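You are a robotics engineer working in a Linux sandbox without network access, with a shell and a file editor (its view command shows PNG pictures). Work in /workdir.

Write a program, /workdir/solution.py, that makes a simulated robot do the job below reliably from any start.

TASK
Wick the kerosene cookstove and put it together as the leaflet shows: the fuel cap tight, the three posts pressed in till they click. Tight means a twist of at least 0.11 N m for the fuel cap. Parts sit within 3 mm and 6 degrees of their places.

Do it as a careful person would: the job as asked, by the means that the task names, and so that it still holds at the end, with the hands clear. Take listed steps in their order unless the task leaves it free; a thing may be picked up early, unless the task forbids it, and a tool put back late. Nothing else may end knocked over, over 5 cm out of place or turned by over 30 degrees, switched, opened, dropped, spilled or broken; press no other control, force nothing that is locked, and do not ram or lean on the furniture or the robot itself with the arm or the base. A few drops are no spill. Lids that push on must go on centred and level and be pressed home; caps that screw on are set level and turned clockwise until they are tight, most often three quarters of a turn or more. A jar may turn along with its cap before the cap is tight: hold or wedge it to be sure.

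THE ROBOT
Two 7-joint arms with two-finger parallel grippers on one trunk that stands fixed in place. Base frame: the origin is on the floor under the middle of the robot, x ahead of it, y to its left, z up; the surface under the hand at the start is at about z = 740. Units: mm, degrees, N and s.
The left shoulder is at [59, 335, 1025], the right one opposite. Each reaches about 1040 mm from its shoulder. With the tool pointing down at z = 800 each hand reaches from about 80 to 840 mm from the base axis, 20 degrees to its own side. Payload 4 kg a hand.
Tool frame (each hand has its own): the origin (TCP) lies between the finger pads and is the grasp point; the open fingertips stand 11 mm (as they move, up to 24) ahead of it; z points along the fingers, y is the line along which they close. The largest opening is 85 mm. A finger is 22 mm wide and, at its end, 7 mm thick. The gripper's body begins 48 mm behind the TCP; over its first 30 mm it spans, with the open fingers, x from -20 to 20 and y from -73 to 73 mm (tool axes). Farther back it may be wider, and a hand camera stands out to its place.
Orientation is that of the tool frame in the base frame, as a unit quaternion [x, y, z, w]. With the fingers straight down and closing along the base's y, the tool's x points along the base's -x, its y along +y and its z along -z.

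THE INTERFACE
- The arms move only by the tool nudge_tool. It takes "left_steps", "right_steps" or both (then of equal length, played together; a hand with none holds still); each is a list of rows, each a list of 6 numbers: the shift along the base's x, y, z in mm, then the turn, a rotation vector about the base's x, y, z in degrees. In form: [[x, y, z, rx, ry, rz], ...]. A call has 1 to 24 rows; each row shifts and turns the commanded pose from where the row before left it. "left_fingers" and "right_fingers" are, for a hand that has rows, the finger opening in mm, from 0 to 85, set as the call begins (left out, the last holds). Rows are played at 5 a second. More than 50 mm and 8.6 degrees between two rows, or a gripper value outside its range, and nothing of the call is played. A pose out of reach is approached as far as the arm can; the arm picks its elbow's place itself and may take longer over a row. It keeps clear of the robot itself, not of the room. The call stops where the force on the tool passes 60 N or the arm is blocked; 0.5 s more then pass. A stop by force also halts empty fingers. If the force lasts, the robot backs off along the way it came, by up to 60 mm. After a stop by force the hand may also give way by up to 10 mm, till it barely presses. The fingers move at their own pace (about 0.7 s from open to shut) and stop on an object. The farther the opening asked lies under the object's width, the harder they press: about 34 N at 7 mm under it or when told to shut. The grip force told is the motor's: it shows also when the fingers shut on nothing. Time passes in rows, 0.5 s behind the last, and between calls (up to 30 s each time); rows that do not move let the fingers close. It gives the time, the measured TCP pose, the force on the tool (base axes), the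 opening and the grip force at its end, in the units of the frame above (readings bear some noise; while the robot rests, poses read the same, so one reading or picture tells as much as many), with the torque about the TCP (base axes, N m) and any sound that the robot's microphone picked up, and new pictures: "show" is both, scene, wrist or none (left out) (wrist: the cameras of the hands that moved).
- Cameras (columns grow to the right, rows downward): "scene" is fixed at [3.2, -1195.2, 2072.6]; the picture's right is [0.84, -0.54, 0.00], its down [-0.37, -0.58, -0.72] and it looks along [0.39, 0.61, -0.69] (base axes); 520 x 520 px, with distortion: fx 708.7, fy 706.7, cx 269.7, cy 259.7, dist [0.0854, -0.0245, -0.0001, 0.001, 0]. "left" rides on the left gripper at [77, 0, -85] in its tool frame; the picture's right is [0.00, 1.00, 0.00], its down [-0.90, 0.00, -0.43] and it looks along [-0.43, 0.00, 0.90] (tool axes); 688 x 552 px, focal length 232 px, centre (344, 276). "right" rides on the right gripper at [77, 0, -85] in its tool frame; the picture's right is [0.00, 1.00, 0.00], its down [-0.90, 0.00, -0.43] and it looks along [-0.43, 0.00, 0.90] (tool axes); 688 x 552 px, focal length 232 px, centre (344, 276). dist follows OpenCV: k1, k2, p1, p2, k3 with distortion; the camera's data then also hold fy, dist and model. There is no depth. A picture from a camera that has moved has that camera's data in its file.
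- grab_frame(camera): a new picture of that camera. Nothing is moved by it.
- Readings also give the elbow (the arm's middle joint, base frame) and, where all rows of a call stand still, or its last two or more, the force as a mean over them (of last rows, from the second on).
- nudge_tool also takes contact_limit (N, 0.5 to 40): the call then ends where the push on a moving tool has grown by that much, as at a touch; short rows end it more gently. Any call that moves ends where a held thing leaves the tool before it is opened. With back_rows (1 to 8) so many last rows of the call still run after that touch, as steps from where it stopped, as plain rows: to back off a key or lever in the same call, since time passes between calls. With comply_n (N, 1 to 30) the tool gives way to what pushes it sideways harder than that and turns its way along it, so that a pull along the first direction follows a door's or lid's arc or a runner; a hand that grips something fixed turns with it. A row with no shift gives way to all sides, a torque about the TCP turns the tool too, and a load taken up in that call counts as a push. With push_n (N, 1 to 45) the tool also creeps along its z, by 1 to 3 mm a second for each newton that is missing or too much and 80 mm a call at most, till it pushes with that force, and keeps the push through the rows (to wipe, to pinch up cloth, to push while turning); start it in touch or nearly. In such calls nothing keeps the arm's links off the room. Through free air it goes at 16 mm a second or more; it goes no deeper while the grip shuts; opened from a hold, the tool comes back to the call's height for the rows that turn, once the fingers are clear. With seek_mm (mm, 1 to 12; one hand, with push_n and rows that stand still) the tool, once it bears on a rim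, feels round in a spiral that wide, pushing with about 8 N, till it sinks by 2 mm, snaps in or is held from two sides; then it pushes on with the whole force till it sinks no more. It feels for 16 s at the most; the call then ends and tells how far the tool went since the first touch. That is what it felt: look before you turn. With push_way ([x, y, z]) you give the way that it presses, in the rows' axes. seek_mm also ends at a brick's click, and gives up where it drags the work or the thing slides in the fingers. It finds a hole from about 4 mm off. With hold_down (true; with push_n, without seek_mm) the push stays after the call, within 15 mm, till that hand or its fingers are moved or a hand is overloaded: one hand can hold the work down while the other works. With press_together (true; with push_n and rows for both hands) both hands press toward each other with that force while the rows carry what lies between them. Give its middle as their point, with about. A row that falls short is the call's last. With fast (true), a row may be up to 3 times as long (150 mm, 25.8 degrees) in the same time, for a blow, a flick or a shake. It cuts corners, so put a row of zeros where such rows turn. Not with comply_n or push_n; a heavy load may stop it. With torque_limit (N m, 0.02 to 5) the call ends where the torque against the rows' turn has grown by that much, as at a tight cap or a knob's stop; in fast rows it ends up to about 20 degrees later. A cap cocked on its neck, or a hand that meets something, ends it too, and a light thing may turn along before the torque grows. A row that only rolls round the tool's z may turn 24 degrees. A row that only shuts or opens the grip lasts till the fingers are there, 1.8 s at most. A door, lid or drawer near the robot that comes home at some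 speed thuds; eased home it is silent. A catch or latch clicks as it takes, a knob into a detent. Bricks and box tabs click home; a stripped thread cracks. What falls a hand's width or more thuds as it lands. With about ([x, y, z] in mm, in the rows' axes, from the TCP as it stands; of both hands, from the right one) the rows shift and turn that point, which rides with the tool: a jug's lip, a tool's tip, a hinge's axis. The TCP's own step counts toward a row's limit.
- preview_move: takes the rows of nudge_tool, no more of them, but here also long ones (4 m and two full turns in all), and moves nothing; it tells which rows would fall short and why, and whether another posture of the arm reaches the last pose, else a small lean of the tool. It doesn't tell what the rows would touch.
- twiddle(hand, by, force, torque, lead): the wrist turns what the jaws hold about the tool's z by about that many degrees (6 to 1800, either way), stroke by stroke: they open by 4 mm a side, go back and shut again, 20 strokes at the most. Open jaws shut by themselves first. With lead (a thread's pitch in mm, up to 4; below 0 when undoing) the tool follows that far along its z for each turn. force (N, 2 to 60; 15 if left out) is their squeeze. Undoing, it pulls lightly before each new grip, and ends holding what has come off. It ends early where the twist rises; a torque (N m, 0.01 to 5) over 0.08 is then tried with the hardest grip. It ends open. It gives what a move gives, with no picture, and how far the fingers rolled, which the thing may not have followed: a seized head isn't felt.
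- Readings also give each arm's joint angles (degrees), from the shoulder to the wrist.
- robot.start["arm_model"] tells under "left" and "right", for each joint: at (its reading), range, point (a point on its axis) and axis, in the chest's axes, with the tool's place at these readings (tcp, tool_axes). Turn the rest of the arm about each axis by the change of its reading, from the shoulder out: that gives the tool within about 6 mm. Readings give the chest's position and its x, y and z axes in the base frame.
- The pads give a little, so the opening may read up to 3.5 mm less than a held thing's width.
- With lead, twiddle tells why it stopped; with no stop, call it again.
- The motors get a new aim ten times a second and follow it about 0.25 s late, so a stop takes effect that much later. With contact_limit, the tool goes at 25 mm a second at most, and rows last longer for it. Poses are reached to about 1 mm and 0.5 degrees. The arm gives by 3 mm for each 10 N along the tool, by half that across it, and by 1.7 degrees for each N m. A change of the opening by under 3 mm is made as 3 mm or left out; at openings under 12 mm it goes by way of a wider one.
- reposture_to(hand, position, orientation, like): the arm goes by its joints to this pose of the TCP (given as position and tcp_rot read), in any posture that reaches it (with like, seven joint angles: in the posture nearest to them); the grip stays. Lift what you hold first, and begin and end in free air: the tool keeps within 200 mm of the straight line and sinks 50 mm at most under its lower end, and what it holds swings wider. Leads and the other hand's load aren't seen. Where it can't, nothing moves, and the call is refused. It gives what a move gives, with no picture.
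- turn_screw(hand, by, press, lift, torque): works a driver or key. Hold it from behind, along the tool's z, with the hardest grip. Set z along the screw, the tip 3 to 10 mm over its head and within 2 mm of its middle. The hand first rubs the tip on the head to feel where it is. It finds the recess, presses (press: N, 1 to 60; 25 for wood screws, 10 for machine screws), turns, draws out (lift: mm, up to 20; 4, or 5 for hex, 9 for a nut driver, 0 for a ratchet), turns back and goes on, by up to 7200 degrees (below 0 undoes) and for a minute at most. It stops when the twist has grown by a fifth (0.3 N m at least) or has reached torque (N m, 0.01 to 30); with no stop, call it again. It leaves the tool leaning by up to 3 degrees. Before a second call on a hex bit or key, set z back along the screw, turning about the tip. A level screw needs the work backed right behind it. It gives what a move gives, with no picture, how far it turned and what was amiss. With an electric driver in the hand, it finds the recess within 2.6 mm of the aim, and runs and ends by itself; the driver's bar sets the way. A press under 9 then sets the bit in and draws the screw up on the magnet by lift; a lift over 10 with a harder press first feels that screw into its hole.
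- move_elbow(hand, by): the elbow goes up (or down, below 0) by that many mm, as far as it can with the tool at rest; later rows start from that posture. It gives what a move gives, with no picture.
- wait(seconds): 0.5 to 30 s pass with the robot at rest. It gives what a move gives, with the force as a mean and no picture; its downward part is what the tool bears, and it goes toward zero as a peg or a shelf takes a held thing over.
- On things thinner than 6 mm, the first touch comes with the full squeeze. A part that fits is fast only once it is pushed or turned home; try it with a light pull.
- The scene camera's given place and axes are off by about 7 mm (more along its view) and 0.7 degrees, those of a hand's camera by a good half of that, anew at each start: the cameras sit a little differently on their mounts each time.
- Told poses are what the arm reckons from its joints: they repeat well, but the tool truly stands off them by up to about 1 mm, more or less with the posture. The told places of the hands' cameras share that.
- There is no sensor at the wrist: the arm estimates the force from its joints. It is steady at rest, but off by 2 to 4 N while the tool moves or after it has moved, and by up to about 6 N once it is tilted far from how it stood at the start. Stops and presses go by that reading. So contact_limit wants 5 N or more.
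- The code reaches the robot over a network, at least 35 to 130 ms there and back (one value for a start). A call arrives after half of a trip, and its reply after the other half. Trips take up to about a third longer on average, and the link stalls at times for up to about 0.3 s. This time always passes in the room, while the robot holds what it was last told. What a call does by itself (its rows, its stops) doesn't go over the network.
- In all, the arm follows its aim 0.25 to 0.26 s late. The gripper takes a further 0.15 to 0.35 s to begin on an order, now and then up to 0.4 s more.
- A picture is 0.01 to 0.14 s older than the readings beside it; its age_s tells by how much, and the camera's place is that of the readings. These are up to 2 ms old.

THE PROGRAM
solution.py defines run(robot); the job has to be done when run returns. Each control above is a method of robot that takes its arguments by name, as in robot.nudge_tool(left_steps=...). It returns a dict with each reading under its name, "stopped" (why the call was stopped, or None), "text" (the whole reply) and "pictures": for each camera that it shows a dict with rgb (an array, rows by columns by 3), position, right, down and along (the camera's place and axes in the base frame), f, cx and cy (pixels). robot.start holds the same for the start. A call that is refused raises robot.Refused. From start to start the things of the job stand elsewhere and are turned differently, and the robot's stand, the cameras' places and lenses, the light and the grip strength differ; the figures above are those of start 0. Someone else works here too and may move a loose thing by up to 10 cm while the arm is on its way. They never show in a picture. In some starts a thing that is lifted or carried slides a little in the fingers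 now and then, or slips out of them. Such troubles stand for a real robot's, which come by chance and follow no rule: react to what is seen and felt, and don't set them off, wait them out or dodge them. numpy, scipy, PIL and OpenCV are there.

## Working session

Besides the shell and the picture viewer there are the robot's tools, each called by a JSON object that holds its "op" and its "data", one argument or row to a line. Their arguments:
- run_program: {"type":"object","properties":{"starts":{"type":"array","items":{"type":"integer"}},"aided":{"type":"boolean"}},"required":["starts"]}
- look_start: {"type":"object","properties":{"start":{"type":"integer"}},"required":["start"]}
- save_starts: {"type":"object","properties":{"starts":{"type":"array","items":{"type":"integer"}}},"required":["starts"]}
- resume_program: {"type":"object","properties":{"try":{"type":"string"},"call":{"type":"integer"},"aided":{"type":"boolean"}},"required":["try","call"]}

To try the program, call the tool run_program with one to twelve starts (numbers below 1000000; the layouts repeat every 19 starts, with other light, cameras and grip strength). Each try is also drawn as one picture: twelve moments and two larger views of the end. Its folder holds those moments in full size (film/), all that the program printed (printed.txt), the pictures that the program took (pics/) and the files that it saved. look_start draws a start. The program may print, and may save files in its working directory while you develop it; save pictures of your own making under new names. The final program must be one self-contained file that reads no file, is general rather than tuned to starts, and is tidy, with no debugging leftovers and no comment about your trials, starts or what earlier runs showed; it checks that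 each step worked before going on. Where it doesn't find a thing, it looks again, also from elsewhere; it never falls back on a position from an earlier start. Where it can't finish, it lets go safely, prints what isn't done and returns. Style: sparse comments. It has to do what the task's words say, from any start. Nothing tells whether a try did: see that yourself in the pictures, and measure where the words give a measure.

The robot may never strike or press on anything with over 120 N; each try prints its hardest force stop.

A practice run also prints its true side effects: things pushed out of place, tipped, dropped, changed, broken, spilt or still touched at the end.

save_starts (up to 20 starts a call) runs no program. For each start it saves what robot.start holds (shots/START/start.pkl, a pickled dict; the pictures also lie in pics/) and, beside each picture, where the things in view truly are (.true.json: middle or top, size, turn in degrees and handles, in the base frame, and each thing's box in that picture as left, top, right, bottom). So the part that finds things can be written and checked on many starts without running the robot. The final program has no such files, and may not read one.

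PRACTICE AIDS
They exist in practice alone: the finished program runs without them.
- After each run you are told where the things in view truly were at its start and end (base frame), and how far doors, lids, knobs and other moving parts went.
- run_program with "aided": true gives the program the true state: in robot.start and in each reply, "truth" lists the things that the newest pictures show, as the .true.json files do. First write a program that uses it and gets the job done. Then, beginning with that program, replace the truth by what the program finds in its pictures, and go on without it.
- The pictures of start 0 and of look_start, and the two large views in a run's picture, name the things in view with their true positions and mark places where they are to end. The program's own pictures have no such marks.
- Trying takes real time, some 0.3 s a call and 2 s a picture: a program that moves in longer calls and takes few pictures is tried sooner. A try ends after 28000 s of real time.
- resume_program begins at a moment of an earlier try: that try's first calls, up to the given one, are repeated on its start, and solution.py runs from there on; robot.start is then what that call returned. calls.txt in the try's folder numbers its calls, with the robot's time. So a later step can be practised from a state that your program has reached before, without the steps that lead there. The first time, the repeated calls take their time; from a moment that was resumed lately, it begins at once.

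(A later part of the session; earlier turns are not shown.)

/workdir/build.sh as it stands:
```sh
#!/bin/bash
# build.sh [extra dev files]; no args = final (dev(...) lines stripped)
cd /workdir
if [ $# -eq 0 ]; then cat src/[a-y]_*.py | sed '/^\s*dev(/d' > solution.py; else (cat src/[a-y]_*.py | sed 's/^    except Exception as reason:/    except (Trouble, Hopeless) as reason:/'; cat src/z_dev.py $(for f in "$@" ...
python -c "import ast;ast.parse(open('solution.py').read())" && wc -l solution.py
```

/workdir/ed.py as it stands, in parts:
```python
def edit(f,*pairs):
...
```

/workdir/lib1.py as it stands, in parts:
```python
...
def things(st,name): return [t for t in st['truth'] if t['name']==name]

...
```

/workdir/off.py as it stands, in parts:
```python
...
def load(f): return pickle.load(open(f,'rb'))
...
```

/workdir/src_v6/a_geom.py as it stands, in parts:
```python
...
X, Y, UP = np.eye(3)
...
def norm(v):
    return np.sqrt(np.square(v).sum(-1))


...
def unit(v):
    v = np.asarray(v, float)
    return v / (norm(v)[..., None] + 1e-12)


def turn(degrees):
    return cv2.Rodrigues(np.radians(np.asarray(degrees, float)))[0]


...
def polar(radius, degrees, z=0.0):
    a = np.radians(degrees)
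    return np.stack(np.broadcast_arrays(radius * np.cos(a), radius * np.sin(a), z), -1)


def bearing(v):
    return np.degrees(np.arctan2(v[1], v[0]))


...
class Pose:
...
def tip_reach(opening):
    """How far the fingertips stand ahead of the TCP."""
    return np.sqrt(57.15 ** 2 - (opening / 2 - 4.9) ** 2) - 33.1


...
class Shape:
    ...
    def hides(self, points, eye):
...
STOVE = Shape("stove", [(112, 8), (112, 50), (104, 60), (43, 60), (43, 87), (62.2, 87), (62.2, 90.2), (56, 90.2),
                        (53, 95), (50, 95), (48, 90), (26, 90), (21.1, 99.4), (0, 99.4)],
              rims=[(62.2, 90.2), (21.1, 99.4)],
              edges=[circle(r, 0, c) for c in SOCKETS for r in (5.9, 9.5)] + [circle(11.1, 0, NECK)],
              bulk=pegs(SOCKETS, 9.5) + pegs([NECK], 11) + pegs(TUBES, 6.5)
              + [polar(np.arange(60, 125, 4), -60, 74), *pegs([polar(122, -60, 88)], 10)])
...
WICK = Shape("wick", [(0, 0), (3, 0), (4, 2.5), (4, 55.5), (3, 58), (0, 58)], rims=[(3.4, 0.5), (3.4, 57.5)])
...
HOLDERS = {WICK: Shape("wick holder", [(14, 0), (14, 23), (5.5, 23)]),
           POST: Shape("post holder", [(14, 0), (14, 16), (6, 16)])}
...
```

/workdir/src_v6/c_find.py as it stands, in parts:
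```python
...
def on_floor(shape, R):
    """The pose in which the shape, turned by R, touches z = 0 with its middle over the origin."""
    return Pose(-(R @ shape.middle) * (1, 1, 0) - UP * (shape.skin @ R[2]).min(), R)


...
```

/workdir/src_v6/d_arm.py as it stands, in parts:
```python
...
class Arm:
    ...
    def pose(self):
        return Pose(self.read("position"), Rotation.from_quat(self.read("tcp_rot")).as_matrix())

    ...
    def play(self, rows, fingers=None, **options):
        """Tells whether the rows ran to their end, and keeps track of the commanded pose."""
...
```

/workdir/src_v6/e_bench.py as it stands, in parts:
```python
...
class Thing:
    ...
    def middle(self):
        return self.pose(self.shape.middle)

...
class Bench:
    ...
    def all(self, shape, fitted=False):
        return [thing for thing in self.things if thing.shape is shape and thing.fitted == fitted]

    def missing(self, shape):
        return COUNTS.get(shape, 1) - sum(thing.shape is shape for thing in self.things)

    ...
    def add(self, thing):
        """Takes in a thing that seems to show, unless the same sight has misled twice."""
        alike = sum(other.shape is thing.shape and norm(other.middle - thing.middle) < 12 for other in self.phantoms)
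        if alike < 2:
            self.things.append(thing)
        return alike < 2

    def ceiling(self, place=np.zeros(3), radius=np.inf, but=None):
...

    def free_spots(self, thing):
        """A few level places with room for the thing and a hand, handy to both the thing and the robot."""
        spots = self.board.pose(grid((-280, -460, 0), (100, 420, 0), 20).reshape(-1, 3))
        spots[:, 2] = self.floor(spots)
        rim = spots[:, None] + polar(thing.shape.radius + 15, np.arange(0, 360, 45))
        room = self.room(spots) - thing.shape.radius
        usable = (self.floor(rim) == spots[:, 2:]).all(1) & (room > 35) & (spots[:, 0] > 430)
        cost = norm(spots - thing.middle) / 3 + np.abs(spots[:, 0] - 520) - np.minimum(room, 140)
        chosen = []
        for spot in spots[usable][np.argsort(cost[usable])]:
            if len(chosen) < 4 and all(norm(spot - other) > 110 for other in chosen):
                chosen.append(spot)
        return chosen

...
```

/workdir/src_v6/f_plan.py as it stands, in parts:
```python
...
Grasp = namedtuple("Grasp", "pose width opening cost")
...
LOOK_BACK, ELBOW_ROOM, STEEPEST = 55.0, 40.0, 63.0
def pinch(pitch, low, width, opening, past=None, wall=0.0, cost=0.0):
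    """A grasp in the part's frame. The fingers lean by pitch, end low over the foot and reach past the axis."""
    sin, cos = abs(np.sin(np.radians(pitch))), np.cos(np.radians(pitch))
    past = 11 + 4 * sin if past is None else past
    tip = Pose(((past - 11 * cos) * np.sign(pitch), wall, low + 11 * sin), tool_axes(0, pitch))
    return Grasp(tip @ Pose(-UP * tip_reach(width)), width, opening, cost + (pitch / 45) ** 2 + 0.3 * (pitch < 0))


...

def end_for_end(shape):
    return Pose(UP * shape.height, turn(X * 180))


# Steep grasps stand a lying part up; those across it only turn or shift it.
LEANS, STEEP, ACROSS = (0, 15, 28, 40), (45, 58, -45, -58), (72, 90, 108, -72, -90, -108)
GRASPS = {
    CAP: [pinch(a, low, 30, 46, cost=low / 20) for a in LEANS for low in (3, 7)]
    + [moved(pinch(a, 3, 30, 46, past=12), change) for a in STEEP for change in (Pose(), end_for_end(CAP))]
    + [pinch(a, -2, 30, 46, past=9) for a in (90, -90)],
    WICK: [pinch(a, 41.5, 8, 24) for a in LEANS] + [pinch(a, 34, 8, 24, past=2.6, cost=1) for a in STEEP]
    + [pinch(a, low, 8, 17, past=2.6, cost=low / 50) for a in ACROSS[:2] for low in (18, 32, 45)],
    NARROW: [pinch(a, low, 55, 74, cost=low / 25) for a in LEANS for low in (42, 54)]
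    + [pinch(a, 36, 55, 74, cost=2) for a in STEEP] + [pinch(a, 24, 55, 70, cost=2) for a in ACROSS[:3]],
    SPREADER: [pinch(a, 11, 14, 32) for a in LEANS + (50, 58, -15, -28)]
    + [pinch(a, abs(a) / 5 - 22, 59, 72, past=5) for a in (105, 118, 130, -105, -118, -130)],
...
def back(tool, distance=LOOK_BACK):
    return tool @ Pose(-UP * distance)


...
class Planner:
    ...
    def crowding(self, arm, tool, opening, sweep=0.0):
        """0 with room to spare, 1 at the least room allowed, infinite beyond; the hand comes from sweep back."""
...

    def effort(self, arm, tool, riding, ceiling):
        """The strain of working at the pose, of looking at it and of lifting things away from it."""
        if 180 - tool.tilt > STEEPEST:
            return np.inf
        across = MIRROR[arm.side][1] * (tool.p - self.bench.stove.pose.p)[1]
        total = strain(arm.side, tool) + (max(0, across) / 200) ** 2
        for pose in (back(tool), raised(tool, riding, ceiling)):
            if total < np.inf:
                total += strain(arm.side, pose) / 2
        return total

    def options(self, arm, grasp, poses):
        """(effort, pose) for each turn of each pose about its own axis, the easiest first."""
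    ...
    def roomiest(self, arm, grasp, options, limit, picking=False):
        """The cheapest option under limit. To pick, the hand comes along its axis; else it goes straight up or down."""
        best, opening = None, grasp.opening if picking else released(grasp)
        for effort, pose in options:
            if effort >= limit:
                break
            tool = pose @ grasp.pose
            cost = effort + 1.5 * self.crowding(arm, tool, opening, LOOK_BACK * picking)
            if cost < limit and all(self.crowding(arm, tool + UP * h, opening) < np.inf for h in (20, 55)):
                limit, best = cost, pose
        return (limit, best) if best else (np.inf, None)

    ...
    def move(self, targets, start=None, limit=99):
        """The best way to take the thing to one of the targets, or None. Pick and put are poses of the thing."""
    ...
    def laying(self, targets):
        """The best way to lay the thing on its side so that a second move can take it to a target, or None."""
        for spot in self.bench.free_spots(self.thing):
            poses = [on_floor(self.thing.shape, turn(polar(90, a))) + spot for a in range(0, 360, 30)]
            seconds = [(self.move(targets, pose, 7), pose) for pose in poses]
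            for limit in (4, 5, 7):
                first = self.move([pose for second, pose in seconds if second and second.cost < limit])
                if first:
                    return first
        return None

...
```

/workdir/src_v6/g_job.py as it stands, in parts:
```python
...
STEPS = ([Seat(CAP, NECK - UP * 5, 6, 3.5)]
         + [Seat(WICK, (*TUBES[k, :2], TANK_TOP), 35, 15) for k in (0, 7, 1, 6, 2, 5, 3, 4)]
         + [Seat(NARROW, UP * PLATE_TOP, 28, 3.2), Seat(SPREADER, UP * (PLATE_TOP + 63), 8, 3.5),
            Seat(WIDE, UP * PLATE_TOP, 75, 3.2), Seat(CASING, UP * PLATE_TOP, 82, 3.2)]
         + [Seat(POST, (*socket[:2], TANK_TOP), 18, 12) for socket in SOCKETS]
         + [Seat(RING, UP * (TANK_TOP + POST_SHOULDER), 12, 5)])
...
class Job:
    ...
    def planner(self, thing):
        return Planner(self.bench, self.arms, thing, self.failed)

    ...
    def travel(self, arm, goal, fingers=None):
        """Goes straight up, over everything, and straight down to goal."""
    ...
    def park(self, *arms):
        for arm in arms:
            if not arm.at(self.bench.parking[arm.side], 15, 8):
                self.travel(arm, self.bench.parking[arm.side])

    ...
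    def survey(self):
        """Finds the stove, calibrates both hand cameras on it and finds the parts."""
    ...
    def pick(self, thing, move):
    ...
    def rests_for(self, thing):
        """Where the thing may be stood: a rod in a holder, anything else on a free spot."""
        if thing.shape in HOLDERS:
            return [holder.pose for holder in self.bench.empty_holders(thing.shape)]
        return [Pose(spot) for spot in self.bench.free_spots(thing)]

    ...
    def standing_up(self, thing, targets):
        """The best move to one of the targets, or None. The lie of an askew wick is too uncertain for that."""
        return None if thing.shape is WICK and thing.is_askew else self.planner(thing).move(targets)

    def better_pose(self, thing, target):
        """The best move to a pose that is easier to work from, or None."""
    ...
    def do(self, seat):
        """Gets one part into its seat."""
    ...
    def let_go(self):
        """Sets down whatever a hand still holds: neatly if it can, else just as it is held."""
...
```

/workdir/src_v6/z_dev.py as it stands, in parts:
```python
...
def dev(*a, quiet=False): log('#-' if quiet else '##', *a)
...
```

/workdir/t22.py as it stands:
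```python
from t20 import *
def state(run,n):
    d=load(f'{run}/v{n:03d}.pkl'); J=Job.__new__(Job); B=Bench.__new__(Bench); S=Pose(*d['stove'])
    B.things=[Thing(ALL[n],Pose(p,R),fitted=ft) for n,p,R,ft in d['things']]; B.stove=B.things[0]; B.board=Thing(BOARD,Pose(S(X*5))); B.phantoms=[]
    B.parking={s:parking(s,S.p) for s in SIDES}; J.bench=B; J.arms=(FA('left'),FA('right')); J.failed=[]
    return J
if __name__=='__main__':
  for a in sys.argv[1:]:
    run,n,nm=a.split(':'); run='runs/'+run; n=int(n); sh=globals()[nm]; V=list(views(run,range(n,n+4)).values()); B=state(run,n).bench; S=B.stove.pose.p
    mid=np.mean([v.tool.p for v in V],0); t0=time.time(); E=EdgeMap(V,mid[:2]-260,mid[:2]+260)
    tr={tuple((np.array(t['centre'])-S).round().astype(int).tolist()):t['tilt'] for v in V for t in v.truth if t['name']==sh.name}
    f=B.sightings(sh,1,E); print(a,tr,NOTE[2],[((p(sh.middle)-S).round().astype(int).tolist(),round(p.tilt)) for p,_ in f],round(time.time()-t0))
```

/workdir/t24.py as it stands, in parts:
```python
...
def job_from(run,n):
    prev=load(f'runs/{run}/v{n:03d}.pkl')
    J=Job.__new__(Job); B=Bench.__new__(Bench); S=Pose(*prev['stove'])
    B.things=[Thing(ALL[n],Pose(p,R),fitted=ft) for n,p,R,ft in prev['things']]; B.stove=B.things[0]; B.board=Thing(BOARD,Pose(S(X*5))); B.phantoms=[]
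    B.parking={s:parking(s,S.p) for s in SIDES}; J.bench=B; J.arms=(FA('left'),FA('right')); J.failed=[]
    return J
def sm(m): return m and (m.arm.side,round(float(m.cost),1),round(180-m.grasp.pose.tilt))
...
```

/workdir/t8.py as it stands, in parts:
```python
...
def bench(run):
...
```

{"op": "run_program", "data": {
  "starts": [200,201,202,203,204,205]
}}

```text
start 200: the program ran to its end; ended at 743 s after 451 calls; force stops 0; side effects: none; picture: runs/029_start200/film.png
truly, at the start (base frame, mm): cotton wick middle [645.0, 55.0, 781.0], turned -90.0 degrees; cotton wick middle [645.0, 103.0, 781.0], turned -90.0 degrees; cotton wick middle [645.0, 151.0, 781.0], turned -90.0 degrees; cotton wick middle [645.0, 199.0, 781.0], turned -90.0 degrees; cotton wick middle [597.0, 55.0, 781.0], turned -90.0 degrees; cotton wick middle [597.0, 103.0, 781.0], turned -90.0 degrees; cotton wick middle [597.0, 151.0, 781.0], turned -90.0 degrees; cotton wick middle [597.0, 199.0, 781.0], turned -90.0 degrees; narrow flame sleeve middle [684.0, -298.0, 787.0], turned -170.0 degrees; flame spreader middle [556.0, -160.0, 760.0], turned 92.0 degrees; wide flame sleeve middle [791.0, -490.0, 793.0], turned 6.0 degrees; burner casing middle [828.0, -305.0, 799.0], turned -90.0 degrees; pot ring middle [785.0, 150.0, 764.0], turned -90.0 degrees; fuel cap middle [651.0, -499.0, 761.0], turned 107.0 degrees; stove post middle [615.0, -270.0, 820.0], turned -90.0 degrees; stove post middle [615.0, -330.0, 820.0], turned -90.0 degrees
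truly, at the end (base frame, mm): cotton wick middle [700.0, -136.0, 841.0], turned -25.0 degrees; cotton wick middle [689.0, -110.0, 841.0], turned 150.0 degrees; cotton wick middle [699.0, -84.0, 841.0], turned -151.0 degrees; flame spreader middle [725.0, -110.0, 917.0], turned -179.0 degrees; wide flame sleeve middle [724.0, -110.0, 883.0], turned 40.0 degrees; burner casing middle [725.0, -110.0, 889.0], turned -77.0 degrees; pot ring middle [725.0, -109.0, 949.0], turned -90.0 degrees; fuel cap middle [635.0, -110.0, 834.0], turned -72.0 degrees; stove post middle [808.0, -110.0, 881.0], turned -24.0 degrees; stove post middle [683.0, -38.0, 881.0], turned -58.0 degrees; stove post middle [683.0, -182.0, 881.0], turned -121.0 degrees
the burner casing slipped out of the hand; trying again

start 201: the program ran to its end; ended at 698 s after 441 calls; force stops 0; side effects: none; picture: runs/029_start201/film.png
truly, at the start (base frame, mm): cotton wick middle [595.0, 105.0, 781.0], turned -90.0 degrees; cotton wick middle [595.0, 153.0, 781.0], turned -90.0 degrees; cotton wick middle [595.0, 201.0, 781.0], turned -90.0 degrees; cotton wick middle [595.0, 249.0, 781.0], turned -90.0 degrees; cotton wick middle [547.0, 105.0, 781.0], turned -90.0 degrees; cotton wick middle [547.0, 153.0, 781.0], turned -90.0 degrees; cotton wick middle [547.0, 201.0, 781.0], turned -90.0 degrees; cotton wick middle [547.0, 249.0, 781.0], turned -90.0 degrees; narrow flame sleeve middle [652.0, -317.0, 787.0], turned 8.0 degrees; flame spreader middle [559.0, -417.0, 764.0], turned -137.0 degrees; wide flame sleeve middle [748.0, -457.0, 793.0], turned -177.0 degrees; burner casing middle [778.0, -255.0, 799.0], turned -90.0 degrees; pot ring middle [735.0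, 200.0, 764.0], turned -90.0 degrees; fuel cap middle [509.0, -335.0, 756.0], turned -149.0 degrees; stove post middle [565.0, -220.0, 820.0], turned -90.0 degrees; stove post middle [565.0, -280.0, 820.0], turned -90.0 degrees
truly, at the end (base frame, mm): cotton wick middle [701.0, -85.0, 841.0], turned -89.0 degrees; narrow flame sleeve middle [675.0, -60.0, 877.0], turned -22.0 degrees; flame spreader middle [675.0, -60.0, 917.0], turned -153.0 degrees; wide flame sleeve middle [675.0, -61.0, 883.0], turned -147.0 degrees; burner casing middle [675.0, -61.0, 889.0], turned -46.0 degrees; pot ring middle [675.0, -60.0, 949.0], turned -90.0 degrees; fuel cap middle [585.0, -60.0, 834.0], turned 57.0 degrees; stove post middle [758.0, -60.0, 881.0], turned -134.0 degrees; stove post middle [633.0, -132.0, 881.0], turned -121.0 degrees

start 202: the program ran to its end; ended at 716 s after 461 calls; force stops 0; side effects: none; picture: runs/029_start202/film.png
truly, at the start (base frame, mm): cotton wick middle [645.0, 205.0, 781.0], turned -90.0 degrees; cotton wick middle [645.0, 253.0, 781.0], turned -90.0 degrees; cotton wick middle [645.0, 301.0, 781.0], turned -90.0 degrees; cotton wick middle [645.0, 349.0, 781.0], turned -90.0 degrees; cotton wick middle [597.0, 205.0, 781.0], turned -90.0 degrees; cotton wick middle [597.0, 253.0, 781.0], turned -90.0 degrees; cotton wick middle [597.0, 301.0, 781.0], turned -90.0 degrees; cotton wick middle [597.0, 349.0, 781.0], turned -90.0 degrees; narrow flame sleeve middle [673.0, -136.0, 787.0], turned 28.0 degrees; flame spreader middle [585.0, -309.0, 764.0], turned 95.0 degrees; wide flame sleeve middle [806.0, -352.0, 793.0], turned 25.0 degrees; burner casing middle [828.0, -155.0, 799.0],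 turned -90.0 degrees; pot ring middle [785.0, 300.0, 764.0], turned -90.0 degrees; fuel cap middle [699.0, -372.0, 755.0], turned 149.0 degrees; stove post middle [615.0, -120.0, 820.0], turned -90.0 degrees; stove post middle [615.0, -180.0, 820.0], turned -90.0 degrees
truly, at the end (base frame, mm): cotton wick middle [750.0, 14.0, 841.0], turned -121.0 degrees; cotton wick middle [725.0, 4.0, 841.0], turned -121.0 degrees; cotton wick middle [699.0, 14.0, 841.0], turned -46.0 degrees; flame spreader middle [725.0, 41.0, 917.0], turned 64.0 degrees; wide flame sleeve middle [725.0, 40.0, 883.0], turned 84.0 degrees; burner casing middle [725.0, 40.0, 889.0], turned -85.0 degrees; pot ring middle [725.0, 40.0, 949.0], turned -90.0 degrees; fuel cap middle [635.0, 40.0, 834.0], turned 55.0 degrees; stove post middle [808.0, 40.0, 881.0], turned -46.0 degrees; stove post middle [683.0, 112.0, 881.0], turned -30.0 degrees; stove post middle [683.0, -32.0, 881.0], turned -119.0 degrees

start 203: the program ran to its end; ended at 694 s after 446 calls; force stops 0; side effects: none; picture: runs/029_start203/film.png
truly, at the start (base frame, mm): cotton wick middle [545.0, 55.0, 781.0], turned -90.0 degrees; cotton wick middle [545.0, 103.0, 781.0], turned -90.0 degrees; cotton wick middle [545.0, 151.0, 781.0], turned -90.0 degrees; cotton wick middle [545.0, 199.0, 781.0], turned -90.0 degrees; cotton wick middle [497.0, 55.0, 781.0], turned -90.0 degrees; cotton wick middle [497.0, 103.0, 781.0], turned -90.0 degrees; cotton wick middle [497.0, 151.0, 781.0], turned -90.0 degrees; cotton wick middle [497.0, 199.0, 781.0], turned -90.0 degrees; narrow flame sleeve middle [413.0, -152.0, 767.0], turned 95.0 degrees; flame spreader middle [603.0, -281.0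, 764.0], turned 128.0 degrees; wide flame sleeve middle [734.0, -470.0, 793.0], turned 94.0 degrees; burner casing middle [728.0, -305.0, 799.0], turned -90.0 degrees; pot ring middle [703.0, 248.0, 764.0], turned 118.0 degrees; fuel cap middle [653.0, -497.0, 761.0], turned -114.0 degrees; stove post middle [515.0, -270.0, 820.0], turned -90.0 degrees; stove post middle [515.0, -330.0, 820.0], turned -90.0 degrees
truly, at the end (base frame, mm): narrow flame sleeve middle [625.0, -110.0, 877.0], turned -166.0 degrees; flame spreader middle [625.0, -110.0, 917.0], turned 180.0 degrees; wide flame sleeve middle [625.0, -110.0, 883.0], turned 139.0 degrees; burner casing middle [625.0, -110.0, 889.0], turned -90.0 degrees; pot ring middle [625.0, -111.0, 949.0], turned 30.0 degrees; fuel cap middle [535.0, -110.0, 834.0], turned 67.0 degrees; stove post middle [708.0, -110.0, 881.0], turned -41.0 degrees; stove post middle [584.0, -38.0, 881.0], turned -164.0 degrees; stove post middle [583.0, -181.0, 881.0], turned -28.0 degrees

start 204: the program ran to its end; ended at 682 s after 428 calls; force stops 0; side effects: none; picture: runs/029_start204/film.png
truly, at the start (base frame, mm): cotton wick middle [595.0, 55.0, 781.0], turned -90.0 degrees; cotton wick middle [595.0, 103.0, 781.0], turned -90.0 degrees; cotton wick middle [595.0, 151.0, 781.0], turned -90.0 degrees; cotton wick middle [595.0, 199.0, 781.0], turned -90.0 degrees; cotton wick middle [547.0, 55.0, 781.0], turned -90.0 degrees; cotton wick middle [547.0, 103.0, 781.0], turned -90.0 degrees; cotton wick middle [547.0, 151.0, 781.0], turned -90.0 degrees; cotton wick middle [547.0, 199.0, 781.0], turned -90.0 degrees; narrow flame sleeve middle [691.0, -507.0, 787.0], turned -176.0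 degrees; flame spreader middle [580.0, -484.0, 764.0], turned -109.0 degrees; wide flame sleeve middle [805.0, -521.0, 789.0], turned 21.0 degrees; burner casing middle [778.0, -305.0, 799.0], turned -90.0 degrees; pot ring middle [769.0, 234.0, 764.0], turned 9.0 degrees; fuel cap middle [733.0, -411.0, 761.0], turned 100.0 degrees; stove post middle [565.0, -270.0, 820.0], turned -90.0 degrees; stove post middle [565.0, -330.0, 820.0], turned -90.0 degrees
truly, at the end (base frame, mm): cotton wick middle [701.0, -135.0, 841.0], turned -120.0 degrees; narrow flame sleeve middle [675.0, -110.0, 877.0], turned 155.0 degrees; flame spreader middle [675.0, -110.0, 917.0], turned -139.0 degrees; wide flame sleeve middle [676.0, -109.0, 883.0], turned 94.0 degrees; burner casing middle [675.0, -110.0, 889.0], turned -60.0 degrees; pot ring middle [676.0, -110.0, 949.0], turned -90.0 degrees; fuel cap middle [585.0, -110.0, 834.0], turned -138.0 degrees; stove post middle [758.0, -110.0, 881.0], turned -27.0 degrees; stove post middle [633.0, -38.0, 881.0], turned -56.0 degrees; stove post middle [633.0, -182.0, 881.0], turned -124.0 degrees

start 205: the program ran to its end; ended at 768 s after 496 calls; force stops 0; side effects: none; picture: runs/029_start205/film.png
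truly, at the start (base frame, mm): cotton wick middle [645.0, 205.0, 781.0], turned -90.0 degrees; cotton wick middle [645.0, 253.0, 781.0], turned -90.0 degrees; cotton wick middle [645.0, 301.0, 781.0], turned -90.0 degrees; cotton wick middle [645.0, 349.0, 781.0], turned -90.0 degrees; cotton wick middle [597.0, 205.0, 781.0], turned -90.0 degrees; cotton wick middle [597.0, 253.0, 781.0], turned -90.0 degrees; cotton wick middle [597.0, 301.0, 781.0], turned -90.0 degrees; cotton wick middle [597.0, 349.0, 781.0], turned -90.0 degrees; narrow flame sleeve middle [715.0, -140.0, 787.0], turned -90.0 degrees; flame spreader middle [899.0, -308.0, 761.0], turned 119.0 degrees; wide flame sleeve middle [718.0, -379.0, 790.0], turned -171.0 degrees; burner casing middle [828.0, -155.0, 799.0], turned -90.0 degrees; pot ring middle [785.0, 300.0, 764.0], turned -90.0 degrees; fuel cap middle [593.0, -337.0, 761.0], turned -149.0 degrees; stove post middle [615.0, -120.0, 820.0], turned -90.0 degrees; stove post middle [615.0, -180.0, 820.0], turned -90.0 degrees
truly, at the end (base frame, mm): cotton wick middle [751.0, 15.0, 841.0], turned 165.0 degrees; cotton wick middle [725.0, 4.0, 841.0], turned -16.0 degrees; cotton wick middle [761.0, 41.0, 841.0], turned -136.0 degrees; flame spreader middle [725.0, 40.0, 917.0], turned -175.0 degrees; wide flame sleeve middle [726.0, 40.0, 883.0], turned 176.0 degrees; burner casing middle [725.0, 40.0, 889.0], turned -87.0 degrees; pot ring middle [725.0, 41.0, 949.0], turned -90.0 degrees; fuel cap middle [635.0, 40.0, 834.0], turned -1.0 degrees; stove post middle [808.0, 40.0, 881.0], turned -45.0 degrees; stove post middle [683.0, 112.0, 881.0], turned -30.0 degrees; stove post middle [683.0, -32.0, 881.0], turned -118.0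 degrees
```

View /workdir/runs/029_start200/film.png

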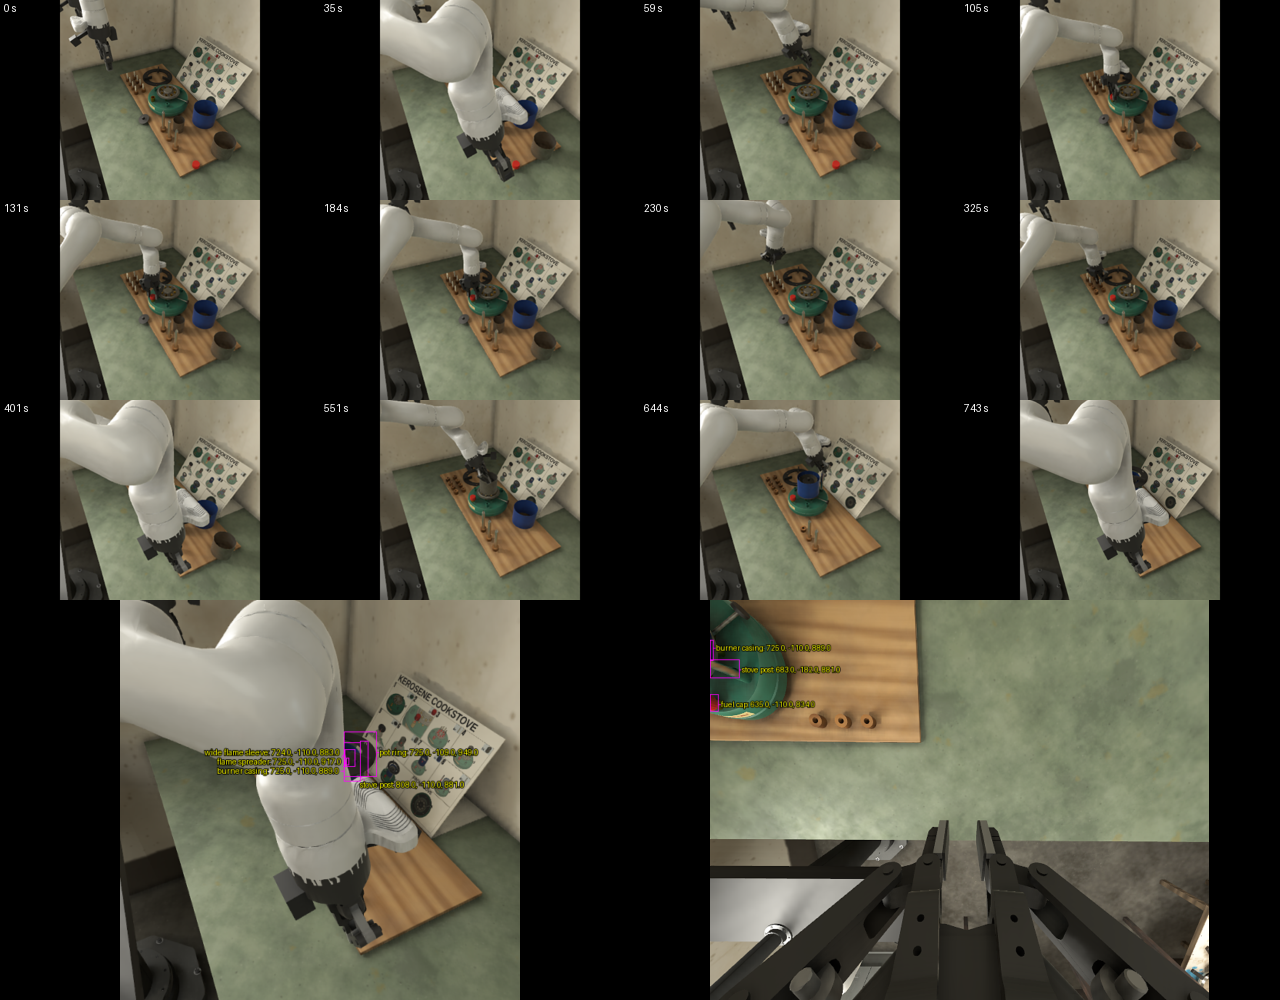

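```bash
cd /workdir && cp solution.py solution_v6_final.py && cat t24.py && cat off.py | head -60 && cat t27.py | head -40
```

```text
from t20 import *
def job_from(run,n):
    prev=load(f'runs/{run}/v{n:03d}.pkl')
    J=Job.__new__(Job); B=Bench.__new__(Bench); S=Pose(*prev['stove'])
    B.things=[Thing(ALL[n],Pose(p,R),fitted=ft) for n,p,R,ft in prev['things']]; B.stove=B.things[0]; B.board=Thing(BOARD,Pose(S(X*5))); B.phantoms=[]
    B.parking={s:parking(s,S.p) for s in SIDES}; J.bench=B; J.arms=(FA('left'),FA('right')); J.failed=[]
    return J
def sm(m): return m and (m.arm.side,round(float(m.cost),1),round(180-m.grasp.pose.tilt))
if __name__=='__main__':
    J=job_from('026_start125',49); B=J.bench; t=B.all(WICK)[0]; print(fmt(t.pose),t.middle.round())
    P=J.planner(t); print('rests',[r.p.round() for r in J.rests_for(t)])
    spots=B.free_spots(t); print('spots',np.round(spots))
    for spot in spots:
        poses=[on_floor(WICK,turn(polar(90,a)))+spot for a in range(0,360,30)]
        print('first',sm(P.move(poses)))
        print(' to holder',[sm(P.move(J.rests_for(t),p)) for p in poses[:6]])
        if spot is spots[0]:
            for seat in STEPS[1:9]:
                print(' to tube',np.round(seat.place),[sm(P.move([B.stove.pose@Pose(seat.place)],p)) for p in poses[:6]])
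import os,pickle,glob,time
from PIL import Image,ImageDraw
for _f in sorted(glob.glob('/workdir/src/[a-y]_*.py')): exec(compile(open(_f).read(),_f,'exec'))
def load(f): return pickle.load(open(f,'rb'))
M0=Pose((77,0,-85),np.c_[Y,unit([-.903,0,-.43]),unit([-.43,0,.903])])
class FA:
    def __init__(s,side): s.side=side; s.mount=M0
    def at(s,*a): return False
def oldview(f,arm,told=False):
    p=load(f); st=p['st']; h=arm.side
    arm.pose=Pose(st[h+'_position'],Rotation.from_quat(st[h+'_tcp_rot']).as_matrix()); arm.opening=st[h+'_opening']
    v=View(p,arm)
    if told: v.tool=v.told@M0.inv
    return v
def draw(view,items,box=None,S=3,pad=25,mask=False):
    pts=[]
    for shape,pose in items:
        seen=view.camera.inv@pose; m=match_edges(view,shape,seen,1.5)
        uv=view.pixels(seen(m.points)); ok=m.weights*np.exp(-.5*(misses(view,m,seen)/.8)**2)
        pts+=list(zip(uv,ok))
    if box is None:
        U=np.array([u for u,_ in pts]) if pts else np.array([[300,250],[400,350]]); box=(*np.floor(U.min(0)-pad).astype(int),*np.ceil(U.max(0)+pad).astype(int))
    if S<0: S=-S/max(box[2]-box[0],box[3]-box[1])
    rgb=(255*(view.rgb/255.)**.75).astype(np.uint8)
    if mask: rgb[view.free<.5,2]=140
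    im=Image.fromarray(rgb).crop(box); im=im.resize((int(im.width*S),int(im.height*S)),Image.BICUBIC); d=ImageDraw.Draw(im)
    for u,ok in pts:
        x,y=(u+.5-box[:2])*S; d.ellipse([x-1,y-1,x+1,y+1],fill=(0,255,255) if ok>.4 else (255,0,255))
    return im
def cat(ims,f='v/a.png',cols=1):
    rows=[ims[i:i+cols] for i in range(0,len(ims),cols)]
    M=Image.new('RGB',(max(sum(i.width for i in r) for r in rows),sum(max(i.height for i in r) for r in rows))); y=0
    for r in rows:
        x=0
        for i in r: M.paste(i,(x,y)); x+=i.width
        y+=max(i.height for i in r)
    M.save(f)
def fmt(P): return f'{P.p.round(1)} ax{P.axis.round(3)} yaw{bearing(P.R[:,0]):.1f}'
def views(run,idx=None,mounts=None):
    """recorded views of a run; each arm's mount is the last recorded one"""
    fs=sorted(glob.glob(f'{run}/v[0-9]*.pkl')); D={int(f[-7:-4]):(f,load(f)) for f in fs}; arms={h:FA(h) for h in SIDES}; out={}
    for n,(f,d) in D.items():
        a=arms[d['side']]; a.mount=Pose(*d['mount'])
        if idx is None or n in idx:
            a.pose=Pose(d['p'],d['R']); a.opening=d['opening']; d['rgb']=np.array(Image.open(f[:-4]+'.png')); v=View(d,a); v.truth=d['truth']; v.n=n; out[n]=v
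    return out
RUNS=sorted(glob.glob('/workdir/runs/00[89]_start*'),key=lambda r:int(r.split('start')[1])%19)
def survey(run):
    V=views(run); st=load(run+'/start.pkl'); things={}
    for t in st['truth']+[t for v in V.values() for t in v.truth or []]: things[(t['name'],tuple(np.round(np.array(t['centre'])/8)) if t['name'] in('cotton wick','stove post') else 0)]=t
    T=np.r_[np.array([t['centre'] for t in things.values() if 'wick' in t['name']]).min(0)[:2]+(128,-165),752]
    if not os.path.exists(run+'/cal.pkl'):
        for r in (range(1,6),range(10,15)):
            a=V[r[0]].arm; a.mount=M0; s=calibrate(a,Pose(T)+(2,-2,0),[V[k] for k in r]); print(run[-2:],(s.p-T).round(1)[:2],round(bearing(s.R[:,0]),2),(M0.inv@a.mount).p.round(1),rotvec(M0.R.T@a.mount.R).round(2),np.round([support(STOVE,s,[V[k]])[0] for k in r],2))
        pickle.dump([(V[k].arm.mount.p,V[k].arm.mount.R) for k in (1,10)],open(run+'/cal.pkl','wb'))
    for k,m in zip((1,10),load(run+'/cal.pkl')): V[k].arm.mount=Pose(*m)
    return V,Pose(T),list(things.values())

NOTE=[]
def dev(*a,**k): NOTE[:]=a
from t20 import *
from t22 import state
for run in sorted(glob.glob('runs/027_*')):
    n=int(sorted(glob.glob(run+'/v*.png'))[-3][-7:-4]); V=list(views(run,range(n,n+3)).values()); B=state(run,n).bench; S=B.stove.pose.p
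    mid=S+(-40,60,0); E=EdgeMap(V,mid[:2]-260,mid[:2]+260,BOARD_Z+250)
    tr={tuple((np.array(t['centre'])-S).round().astype(int).tolist()):t['tilt'] for v in V for t in v.truth if t['name'] in('cotton wick','fuel cap')}
    print(run[5:],tr)
    for sh in (WICK,CAP):
        while B.missing(sh):
            t0=time.time(); k=len(B.things); B.search(sh,E,True)
            print('  ',sh.name,[((t.middle-S).round().astype(int).tolist(),round(t.pose.tilt)) for t in B.things[k:]],str(NOTE[2]).replace('np.float64','')[:110],round(time.time()-t0),'s',flush=True)
            if len(B.things)==k: break
```

```bash
cd /workdir && cat ed.py && python - <<'E'
from ed import edit
edit('f_plan.py',
('''def end_for_end(shape):
    return Pose(UP * shape.height, turn(X * 180))
''','''def end_for_end(shape):
    return Pose(UP * shape.height, turn(X * 180))


def by_the_ends(lean, aside, opening):
    """A grasp of a lying wick from end to end, for one that has rolled against something."""
    past = 3.2 - abs(np.sin(np.radians(lean))) * (11 + abs(aside))
    tip = Pose(WICK.middle, np.c_[Y, UP, X]) @ Pose(R=turn(-Y * lean)) @ Pose((aside, 0, past))
    return Grasp(tip @ Pose(-UP * tip_reach(57)), 57, opening, 2 + abs(aside) / 6 + (70 - opening) / 8)
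'''),
('''    + [pinch(a, low, 8, 17, past=2.6, cost=low / 50) for a in ACROSS[:2] for low in (18, 32, 45)],
''','''    + [pinch(a, low, 8, 17, past=2.6, cost=low / 50) for a in ACROSS[:2] for low in (18, 32, 45)]
    + [by_the_ends(way * lean, way * aside, opening)
       for lean, aside in ((0, 0), (0, 7), (6, 6)) for way in (1, -1)[:1 + bool(aside)] for opening in (70, 64)],
'''),
('''            cost = effort + 1.5 * self.crowding(arm, tool, opening, LOOK_BACK * picking)
''','''            cost = effort + 1.5 * self.crowding(arm, tool, opening, LOOK_BACK * picking)
            if picking and cost < limit:
                cost += 3 * self.is_hidden(pose, back(tool)(arm.mount.p))
'''),
('''    def effort(self, arm, tool, riding, ceiling):
''','''    def is_hidden(self, pose, eye):
        """Whether the stove stands between the eye and the thing's middle."""
        to_stove = self.bench.stove.pose.inv
        return STOVE.hides(to_stove(pose([self.thing.shape.middle])), to_stove(eye))[0]

    def effort(self, arm, tool, riding, ceiling):
'''))
edit('e_bench.py',
('''        """Takes in a thing that seems to show, unless the same sight has misled twice."""
        alike = sum(other.shape is thing.shape and norm(other.middle - thing.middle) < 12 for other in self.phantoms)
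        if alike < 2:
            self.things.append(thing)
        return alike < 2
''','''        """Takes in a thing that seems to show, unless it is known or the same sight has misled twice."""
        def alike(others):
            return sum(other.shape is thing.shape and norm(other.middle - thing.middle) < 12 for other in others)

        new = not alike(self.things) and alike(self.phantoms) < 2
        if new:
            self.things.append(thing)
        return new
'''))
E
cat > t28.py <<'E'
from t24 import *
import sys
def trial(run,n,cases):
    J=job_from(run,n); B=J.bench; S=B.stove.pose
    B.things=[t for t in B.things if t.shape is not WICK]
    for k in range(7): B.things.append(Thing(WICK,S@Pose(STEPS[1+k].place),fitted=True))
    target=S@Pose(STEPS[8].place)
    for (x,y,z),yaw in cases:
        if yaw is None: yaw=bearing((x,y))+90
        R=turn(polar(90,yaw+90)); t=Thing(WICK,Pose(S.p+(x,y,z)-R@WICK.middle,R)); B.things.append(t); t0=time.time()
        m=J.standing_up(t,[target]); how='direct'
        if not m: m=J.better_pose(t,target); how='better'
        tool=m and m.pick@m.grasp.pose
        print((x,y,z),round(yaw),how,sm(m),m and (m.grasp.width,m.grasp.opening,round(m.put.tilt),round(180-tool.tilt),(tool.p-t.middle).round().tolist(),J.planner(t).is_hidden(m.pick,back(tool)(M0.p))),round(time.time()-t0,1),'s',flush=True)
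        B.things.remove(t)
if __name__=='__main__':
    cases=[((0,72,64),163),((0,72,64),None),((-27,68,64),None),((-85,43,64),None),((-72,64,64),None),((-119,40,4),107),((-24,132,4),76),((-39,120,4),None),((-119,-31,4),None),((-148,-11,4),None),((-31,145,4),40),((-61,124,4),130),((0,118,4),None)]
    for run in sys.argv[1:]: print(run); trial(run,22,cases)
E
python t28.py 028_start0 028_start10
```

```text
def edit(f,*pairs):
    f='/workdir/src/'+f; s=open(f).read()
    for a,b in pairs:
        if isinstance(a,tuple):
            i=s.index(a[0]); j=s.index(a[1],i) if a[1] else len(s); s=s[:i]+b+s[j:]
        else:
            assert a in s,(f,a); s=s.replace(a,b)
    open(f,'w').write(s)
028_start0
(0, 72, 64) 163 better None None 61.3 s
(0, 72, 64) 180 better None None 58.1 s
(-27, 68, 64) 202 better ('left', 3.3, 90) (57, 70, 90, 6, [-3.0, 7.0, 17.0], np.False_) 41.6 s
(-85, 43, 64) 243 better ('left', 3.4, 45) (8, 24, 0, 47, [8.0, 29.0, 21.0], np.False_) 1.1 s
(-72, 64, 64) 228 better ('left', 3.7, 45) (8, 24, 0, 47, [-24.0, -18.0, 21.0], np.False_) 1.1 s
(-119, 40, 4) 107 better ('left', 4.9, 45) (8, 24, 0, 45, [-9.0, 28.0, 22.0], np.False_) 1.4 s
(-24, 132, 4) 76 better ('left', 3.9, 45) (8, 24, 0, 45, [7.0, 29.0, 22.0], np.False_) 1.2 s
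(-39, 120, 4) 198 better ('left', 3.4, 90) (57, 70, 90, 15, [-1.0, 4.0, 15.0], np.False_) 26.0 s
(-119, -31, 4) -75 better ('right', 4.4, 90) (57, 70, 90, 15, [-4.0, -1.0, 15.0], np.False_) 40.0 s
(-148, -11, 4) -86 better ('right', 3.9, 45) (8, 24, 0, 52, [-13.0, 29.0, 19.0], np.False_) 1.3 s
(-31, 145, 4) 40 better ('left', 6.8, 72) (8, 17, 90, 18, [16.0, 13.0, 24.0], np.False_) 12.6 s
(-61, 124, 4) 130 better ('left', 6.6, 72) (8, 17, 90, 18, [-4.0, 5.0, 24.0], np.False_) 13.5 s
(0, 118, 4) 180 better ('left', 4.1, 90) (57, 70, 90, 15, [0.0, 4.0, 15.0], np.False_) 27.7 s
028_start10
(0, 72, 64) 163 better None None 54.8 s
(0, 72, 64) 180 better None None 60.7 s
(-27, 68, 64) 202 better ('left', 3.4, 90) (57, 70, 90, 24, [-1.0, 2.0, 18.0], np.False_) 10.9 s
(-85, 43, 64) 243 better ('left', 3.2, 45) (8, 24, 0, 47, [8.0, 29.0, 21.0], np.False_) 1.0 s
(-72, 64, 64) 228 better ('left', 3.6, 45) (8, 24, 0, 47, [-24.0, -18.0, 21.0], np.False_) 1.0 s
(-119, 40, 4) 107 better ('left', 4.7, 45) (8, 24, 0, 45, [-9.0, 28.0, 22.0], np.False_) 1.3 s
(-24, 132, 4) 76 better ('left', 5.0, 45) (8, 24, 0, 45, [7.0, 29.0, 22.0], np.False_) 1.4 s
(-39, 120, 4) 198 better ('left', 3.2, 90) (57, 70, 90, 24, [-1.0, 2.0, 18.0], np.False_) 11.2 s
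(-119, -31, 4) -75 better ('left', 3.5, 90) (57, 70, 90, 39, [-6.0, -2.0, 17.0], np.False_) 11.3 s
(-148, -11, 4) -86 better ('right', 3.9, 45) (8, 24, 0, 52, [-13.0, 29.0, 19.0], np.False_) 1.1 s
(-31, 145, 4) 40 better ('left', 3.2, 90) (57, 70, 90, 15, [-3.0, 3.0, 15.0], np.False_) 10.5 s
(-61, 124, 4) 130 better ('right', 6.1, 72) (8, 17, 90, 18, [-4.0, 5.0, 24.0], np.False_) 11.6 s
(0, 118, 4) 180 better None None 58.7 s
```

```bash
cd /workdir && python - <<'E'
from ed import edit
edit('f_plan.py',
('''            if picking and cost < limit:
                cost += 3 * self.is_hidden(pose, back(tool)(arm.mount.p))
''','''            if picking and cost < limit:
                # The fingertips move forward as they close.
                scrapes = self.crowding(arm, tool, grasp.width) == np.inf
                cost += np.inf if scrapes else 3 * self.is_hidden(pose, back(tool)(arm.mount.p))
'''))
E
cat > x_wdrop3.py <<'E'


_LEFT = [None]; _RNG = []; _DROPS = [0]
_carry, _play = Job.carry, Arm.play
def _dropcarry(self, arm, pose, seat):
    if not _RNG: _RNG.append(np.random.default_rng(int(abs(arm.pose.p.sum()) * 10)))
    if _DROPS[0]:
        _DROPS[0] -= 1; print('drop')
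        holders = self.bench.all(HOLDERS[WICK]); h = holders[_RNG[0].integers(len(holders))]
        s = _RNG[0].uniform(0.3, 0.75); tool = (pose + UP * 100) @ arm.load.grasp.pose
        goal = tool + (h.pose.p - pose.p) * (1, 1, 0) * s
        self.travel(arm, goal); d = unit((pose.p - h.pose.p) * (1, 1, 0)) * _RNG[0].uniform(0, 25)
        dev('DROP', 'wick', (arm.pose(arm.load.pose.p) - self.bench.stove.pose.p).round())
        arm.play([(*d, 0, 0, 0)] * 3, arm.load.grasp.width + 10); arm.play([np.zeros(6)], 0)
    return _carry(self, arm, pose, seat)
Job.carry = _dropcarry
_do = Job.do
def run(robot):
    job = Job(robot); job.survey()
    for k, seat in enumerate(STEPS[1:9]):
        _DROPS[0] = 4 if k == 7 else 0
        for again in range(3):
            try: job.do(seat); break
            except Hopeless as e:
                print('HOPELESS', k, e)
                if 'found' in str(e) or job.bench.missing(WICK) and len(job.bench.phantoms) > 5: break
    job.let_go(); job.park(*job.arms)
E
cat > t29.py <<'E'
from t28 import *
cases=[((-27,68,64),None),((-39,120,4),None),((-119,-31,4),None),((-31,145,4),40)]
for run in sys.argv[1:]: print(run); trial(run,22,cases)
E
python t29.py 028_start0 028_start10; ./build.sh x_wdrop3.py
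```

```text
028_start0
(-27, 68, 64) 202 better ('left', 3.3, 90) (57, 70, 90, 6, [-3.0, 7.0, 17.0], np.False_) 39.6 s
(-39, 120, 4) 198 better ('left', 3.5, 90) (57, 70, 90, 24, [-1.0, 2.0, 18.0], np.False_) 26.2 s
(-119, -31, 4) -75 better None None 55.4 s
(-31, 145, 4) 40 better ('left', 6.8, 72) (8, 17, 90, 18, [16.0, 13.0, 24.0], np.False_) 12.2 s
028_start10
(-27, 68, 64) 202 better ('left', 3.4, 90) (57, 70, 90, 24, [-1.0, 2.0, 18.0], np.False_) 10.4 s
(-39, 120, 4) 198 better ('left', 3.2, 90) (57, 70, 90, 24, [-1.0, 2.0, 18.0], np.False_) 10.6 s
(-119, -31, 4) -75 better ('left', 5.8, 90) (57, 70, 90, 6, [-8.0, -2.0, 17.0], np.False_) 11.8 s
(-31, 145, 4) 40 better ('left', 3.7, 90) (57, 70, 90, 24, [-1.0, 1.0, 18.0], np.False_) 10.5 s
1805 solution.py
```

```bash
cd /workdir && cat > t30.py <<'E'
from t24 import *
J=job_from('028_start0',22); B=J.bench; S=B.stove.pose
B.things=[t for t in B.things if t.shape is not WICK]
x,y,z=-119,-31,4; yaw=bearing((x,y))+90
R=turn(polar(90,yaw+90)); t=Thing(WICK,Pose(S.p+(x,y,z)-R@WICK.middle,R)); B.things.append(t); P=J.planner(t)
for g in GRASPS[WICK][-10:]:
  for arm in J.arms:
    o=P.options(arm,g,[t.pose,t.pose@end_for_end(WICK)])
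    print(arm.side,g.opening,round(g.cost,1),[(round(e,1),round(180-(p@g.pose).tilt),round(float(P.crowding(arm,p@g.pose,g.opening,55)),1),round(float(P.crowding(arm,p@g.pose,g.width)),1)) for e,p in o if P.crowding(arm,p@g.pose,g.opening,55)<9])
print(np.round(B.free_spots(t)))
E
python t30.py | sed 's/np.float64//g'
```

```text
left 70 2.0 [((0.0), 15, 0.6, inf), ((0.4), 15, 0.6, inf)]
right 70 2.0 [(1.2, 15, 0.6, inf)]
left 64 2.8 []
right 64 2.8 []
left 70 3.2 [((0.2), 30, 0.5, inf), ((0.8), 45, 0.6, inf), ((1.0), 0, 0.7, 0.9), ((1.6), 60, 0.9, inf)]
right 70 3.2 []
left 64 3.9 [((1.0), 0, 0.8, 0.9)]
right 64 3.9 []
left 70 3.2 [((0.0), 45, 0.6, inf), ((0.1), 30, 0.5, inf)]
right 70 3.2 []
left 64 3.9 []
right 64 3.9 []
left 70 3.0 [((0.1), 24, 0.3, inf), ((0.6), 39, 0.3, inf), ((0.7), 6, 0.3, 0.8), ((1.3), 54, 0.9, inf)]
right 70 3.0 []
left 64 3.8 [((0.1), 24, 0.9, inf), ((0.6), 39, 0.7, inf), ((0.7), 6, 0.3, 0.8)]
right 64 3.8 []
left 70 3.0 [((0.0), 39, 0.3, inf), ((0.1), 6, 0.3, 0.8), ((0.2), 24, 0.3, inf)]
right 70 3.0 [(0.1, 6, 0.3, 0.8)]
left 64 3.8 [((0.0), 39, 0.7, inf), ((0.1), 6, 0.3, 0.8), ((0.2), 24, 0.9, inf)]
right 64 3.8 [(0.1, 6, 0.3, 0.8)]
[[ 499.   20.  740.]
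 [ 499. -120.  740.]
 [ 519. -520.  740.]
 [ 499. -300.  740.]]
```

```bash
cd /workdir && sed -i '/^for g in/,$d' t30.py && cat >> t30.py <<'E'
rests=J.rests_for(t); print(len(rests))
for spot in B.free_spots(t):
    poses=[on_floor(WICK,turn(polar(90,a)))+spot for a in range(0,360,30)]
    print(spot.round(),'first',sm(P.move(poses)),'second',[sm(P.move(rests,p,7)) for p in poses[:6]])
g=GRASPS[WICK][-2]; arm=J.arms[0]
for e,p in P.options(arm,g,[t.pose,t.pose@end_for_end(WICK)])[:8]:
    tool=p@g.pose; print(round(e,1),round(180-tool.tilt),[round(float(P.crowding(arm,tool+UP*h,70)),1) for h in (0,20,55)],P.is_hidden(p,back(tool)(M0.p)))
E
python t30.py | sed 's/np.float64//g'
```

```text
8
[499.  20. 740.] first ('left', 4.6, 90) second [None, None, ('right', 4.5, 45), ('right', 5.2, 45), ('left', 3.9, 45), ('left', 3.9, 45)]
[ 499. -120.  740.] first None second [None, ('right', 4.2, 45), ('right', 4.4, 45), ('left', 4.2, 45), None, None]
[ 519. -520.  740.] first ('right', 6.7, 90) second [('right', 4.3, 45), ('right', 5.5, 58), None, ('right', 6.1, 58), ('right', 4.4, 45), ('right', 4.2, 45)]
[ 499. -300.  740.] first None second [None, None, None, ('left', 5.0, 45), None, ('right', 4.5, 45)]
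0.0 39 [0.3, 0.0, 0.0] False
0.1 6 [0.3, 0.0, 0.0] True
0.1 21 [inf, 0.0, 0.0] False
0.1 54 [inf, 0.4, 0.0] False
0.2 24 [0.3, 0.2, 0.0] False
0.5 36 [inf, 0.0, 0.0] False
0.6 9 [inf, 0.7, 0.0] False
0.8 9 [inf, inf, 0.0] True
```

```bash
cd /workdir && python - <<'E'
from ed import edit
edit('e_bench.py',
('def free_spots(self, thing):','def free_spots(self, thing, margin=15):'),
('polar(thing.shape.radius + 15, ','polar(thing.shape.radius + margin, '))
edit('f_plan.py',
('''        for spot in self.bench.free_spots(self.thing):
            poses = [on_floor(self.thing.shape, turn(polar(90, a))) + spot for a in range(0, 360, 30)]
''','''        for spot in self.bench.free_spots(self.thing, 48)[:2] + self.bench.free_spots(self.thing):
            poses = [on_floor(self.thing.shape, turn(polar(90, a))) + spot for a in range(0, 360, 30)]
            if not self.move(poses):
                continue
'''))
E
cat > t29.py <<'E'
from t28 import *
cases=[((0,72,64),163),((-27,68,64),None),((-39,120,4),None),((-119,-31,4),None),((-31,145,4),40)]
for run in sys.argv[1:]: print(run); trial(run,22,cases)
E
python t29.py 028_start0 028_start4; ./build.sh x_wdrop3.py
```

```text
028_start0
(0, 72, 64) 163 better None None 20.2 s
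(-27, 68, 64) 202 better ('left', 3.3, 90) (57, 70, 90, 6, [-3.0, 7.0, 17.0], np.False_) 13.8 s
(-39, 120, 4) 198 better ('left', 3.5, 90) (57, 70, 90, 24, [-1.0, 2.0, 18.0], np.False_) 14.7 s
(-119, -31, 4) -75 better ('left', 4.5, 90) (57, 70, 90, 6, [-8.0, -2.0, 17.0], np.False_) 16.2 s
(-31, 145, 4) 40 better ('left', 4.7, 90) (57, 70, 90, 24, [-1.0, 1.0, 18.0], np.False_) 14.9 s
028_start4
(0, 72, 64) 163 better None None 24.3 s
(-27, 68, 64) 202 better ('right', 3.3, 90) (57, 70, 90, 0, [-0.0, 0.0, 16.0], np.False_) 11.3 s
(-39, 120, 4) 198 better ('right', 5.6, 90) (57, 70, 90, 0, [-2.0, 7.0, 16.0], np.False_) 13.1 s
(-119, -31, 4) -75 better ('left', 11.6, 90) (57, 70, 90, 6, [-8.0, -2.0, 17.0], np.False_) 20.5 s
(-31, 145, 4) 40 better ('left', 5.8, 58) (8, 24, 0, 32, [21.0, 17.0, 24.0], np.False_) 1.4 s
1807 solution.py
```

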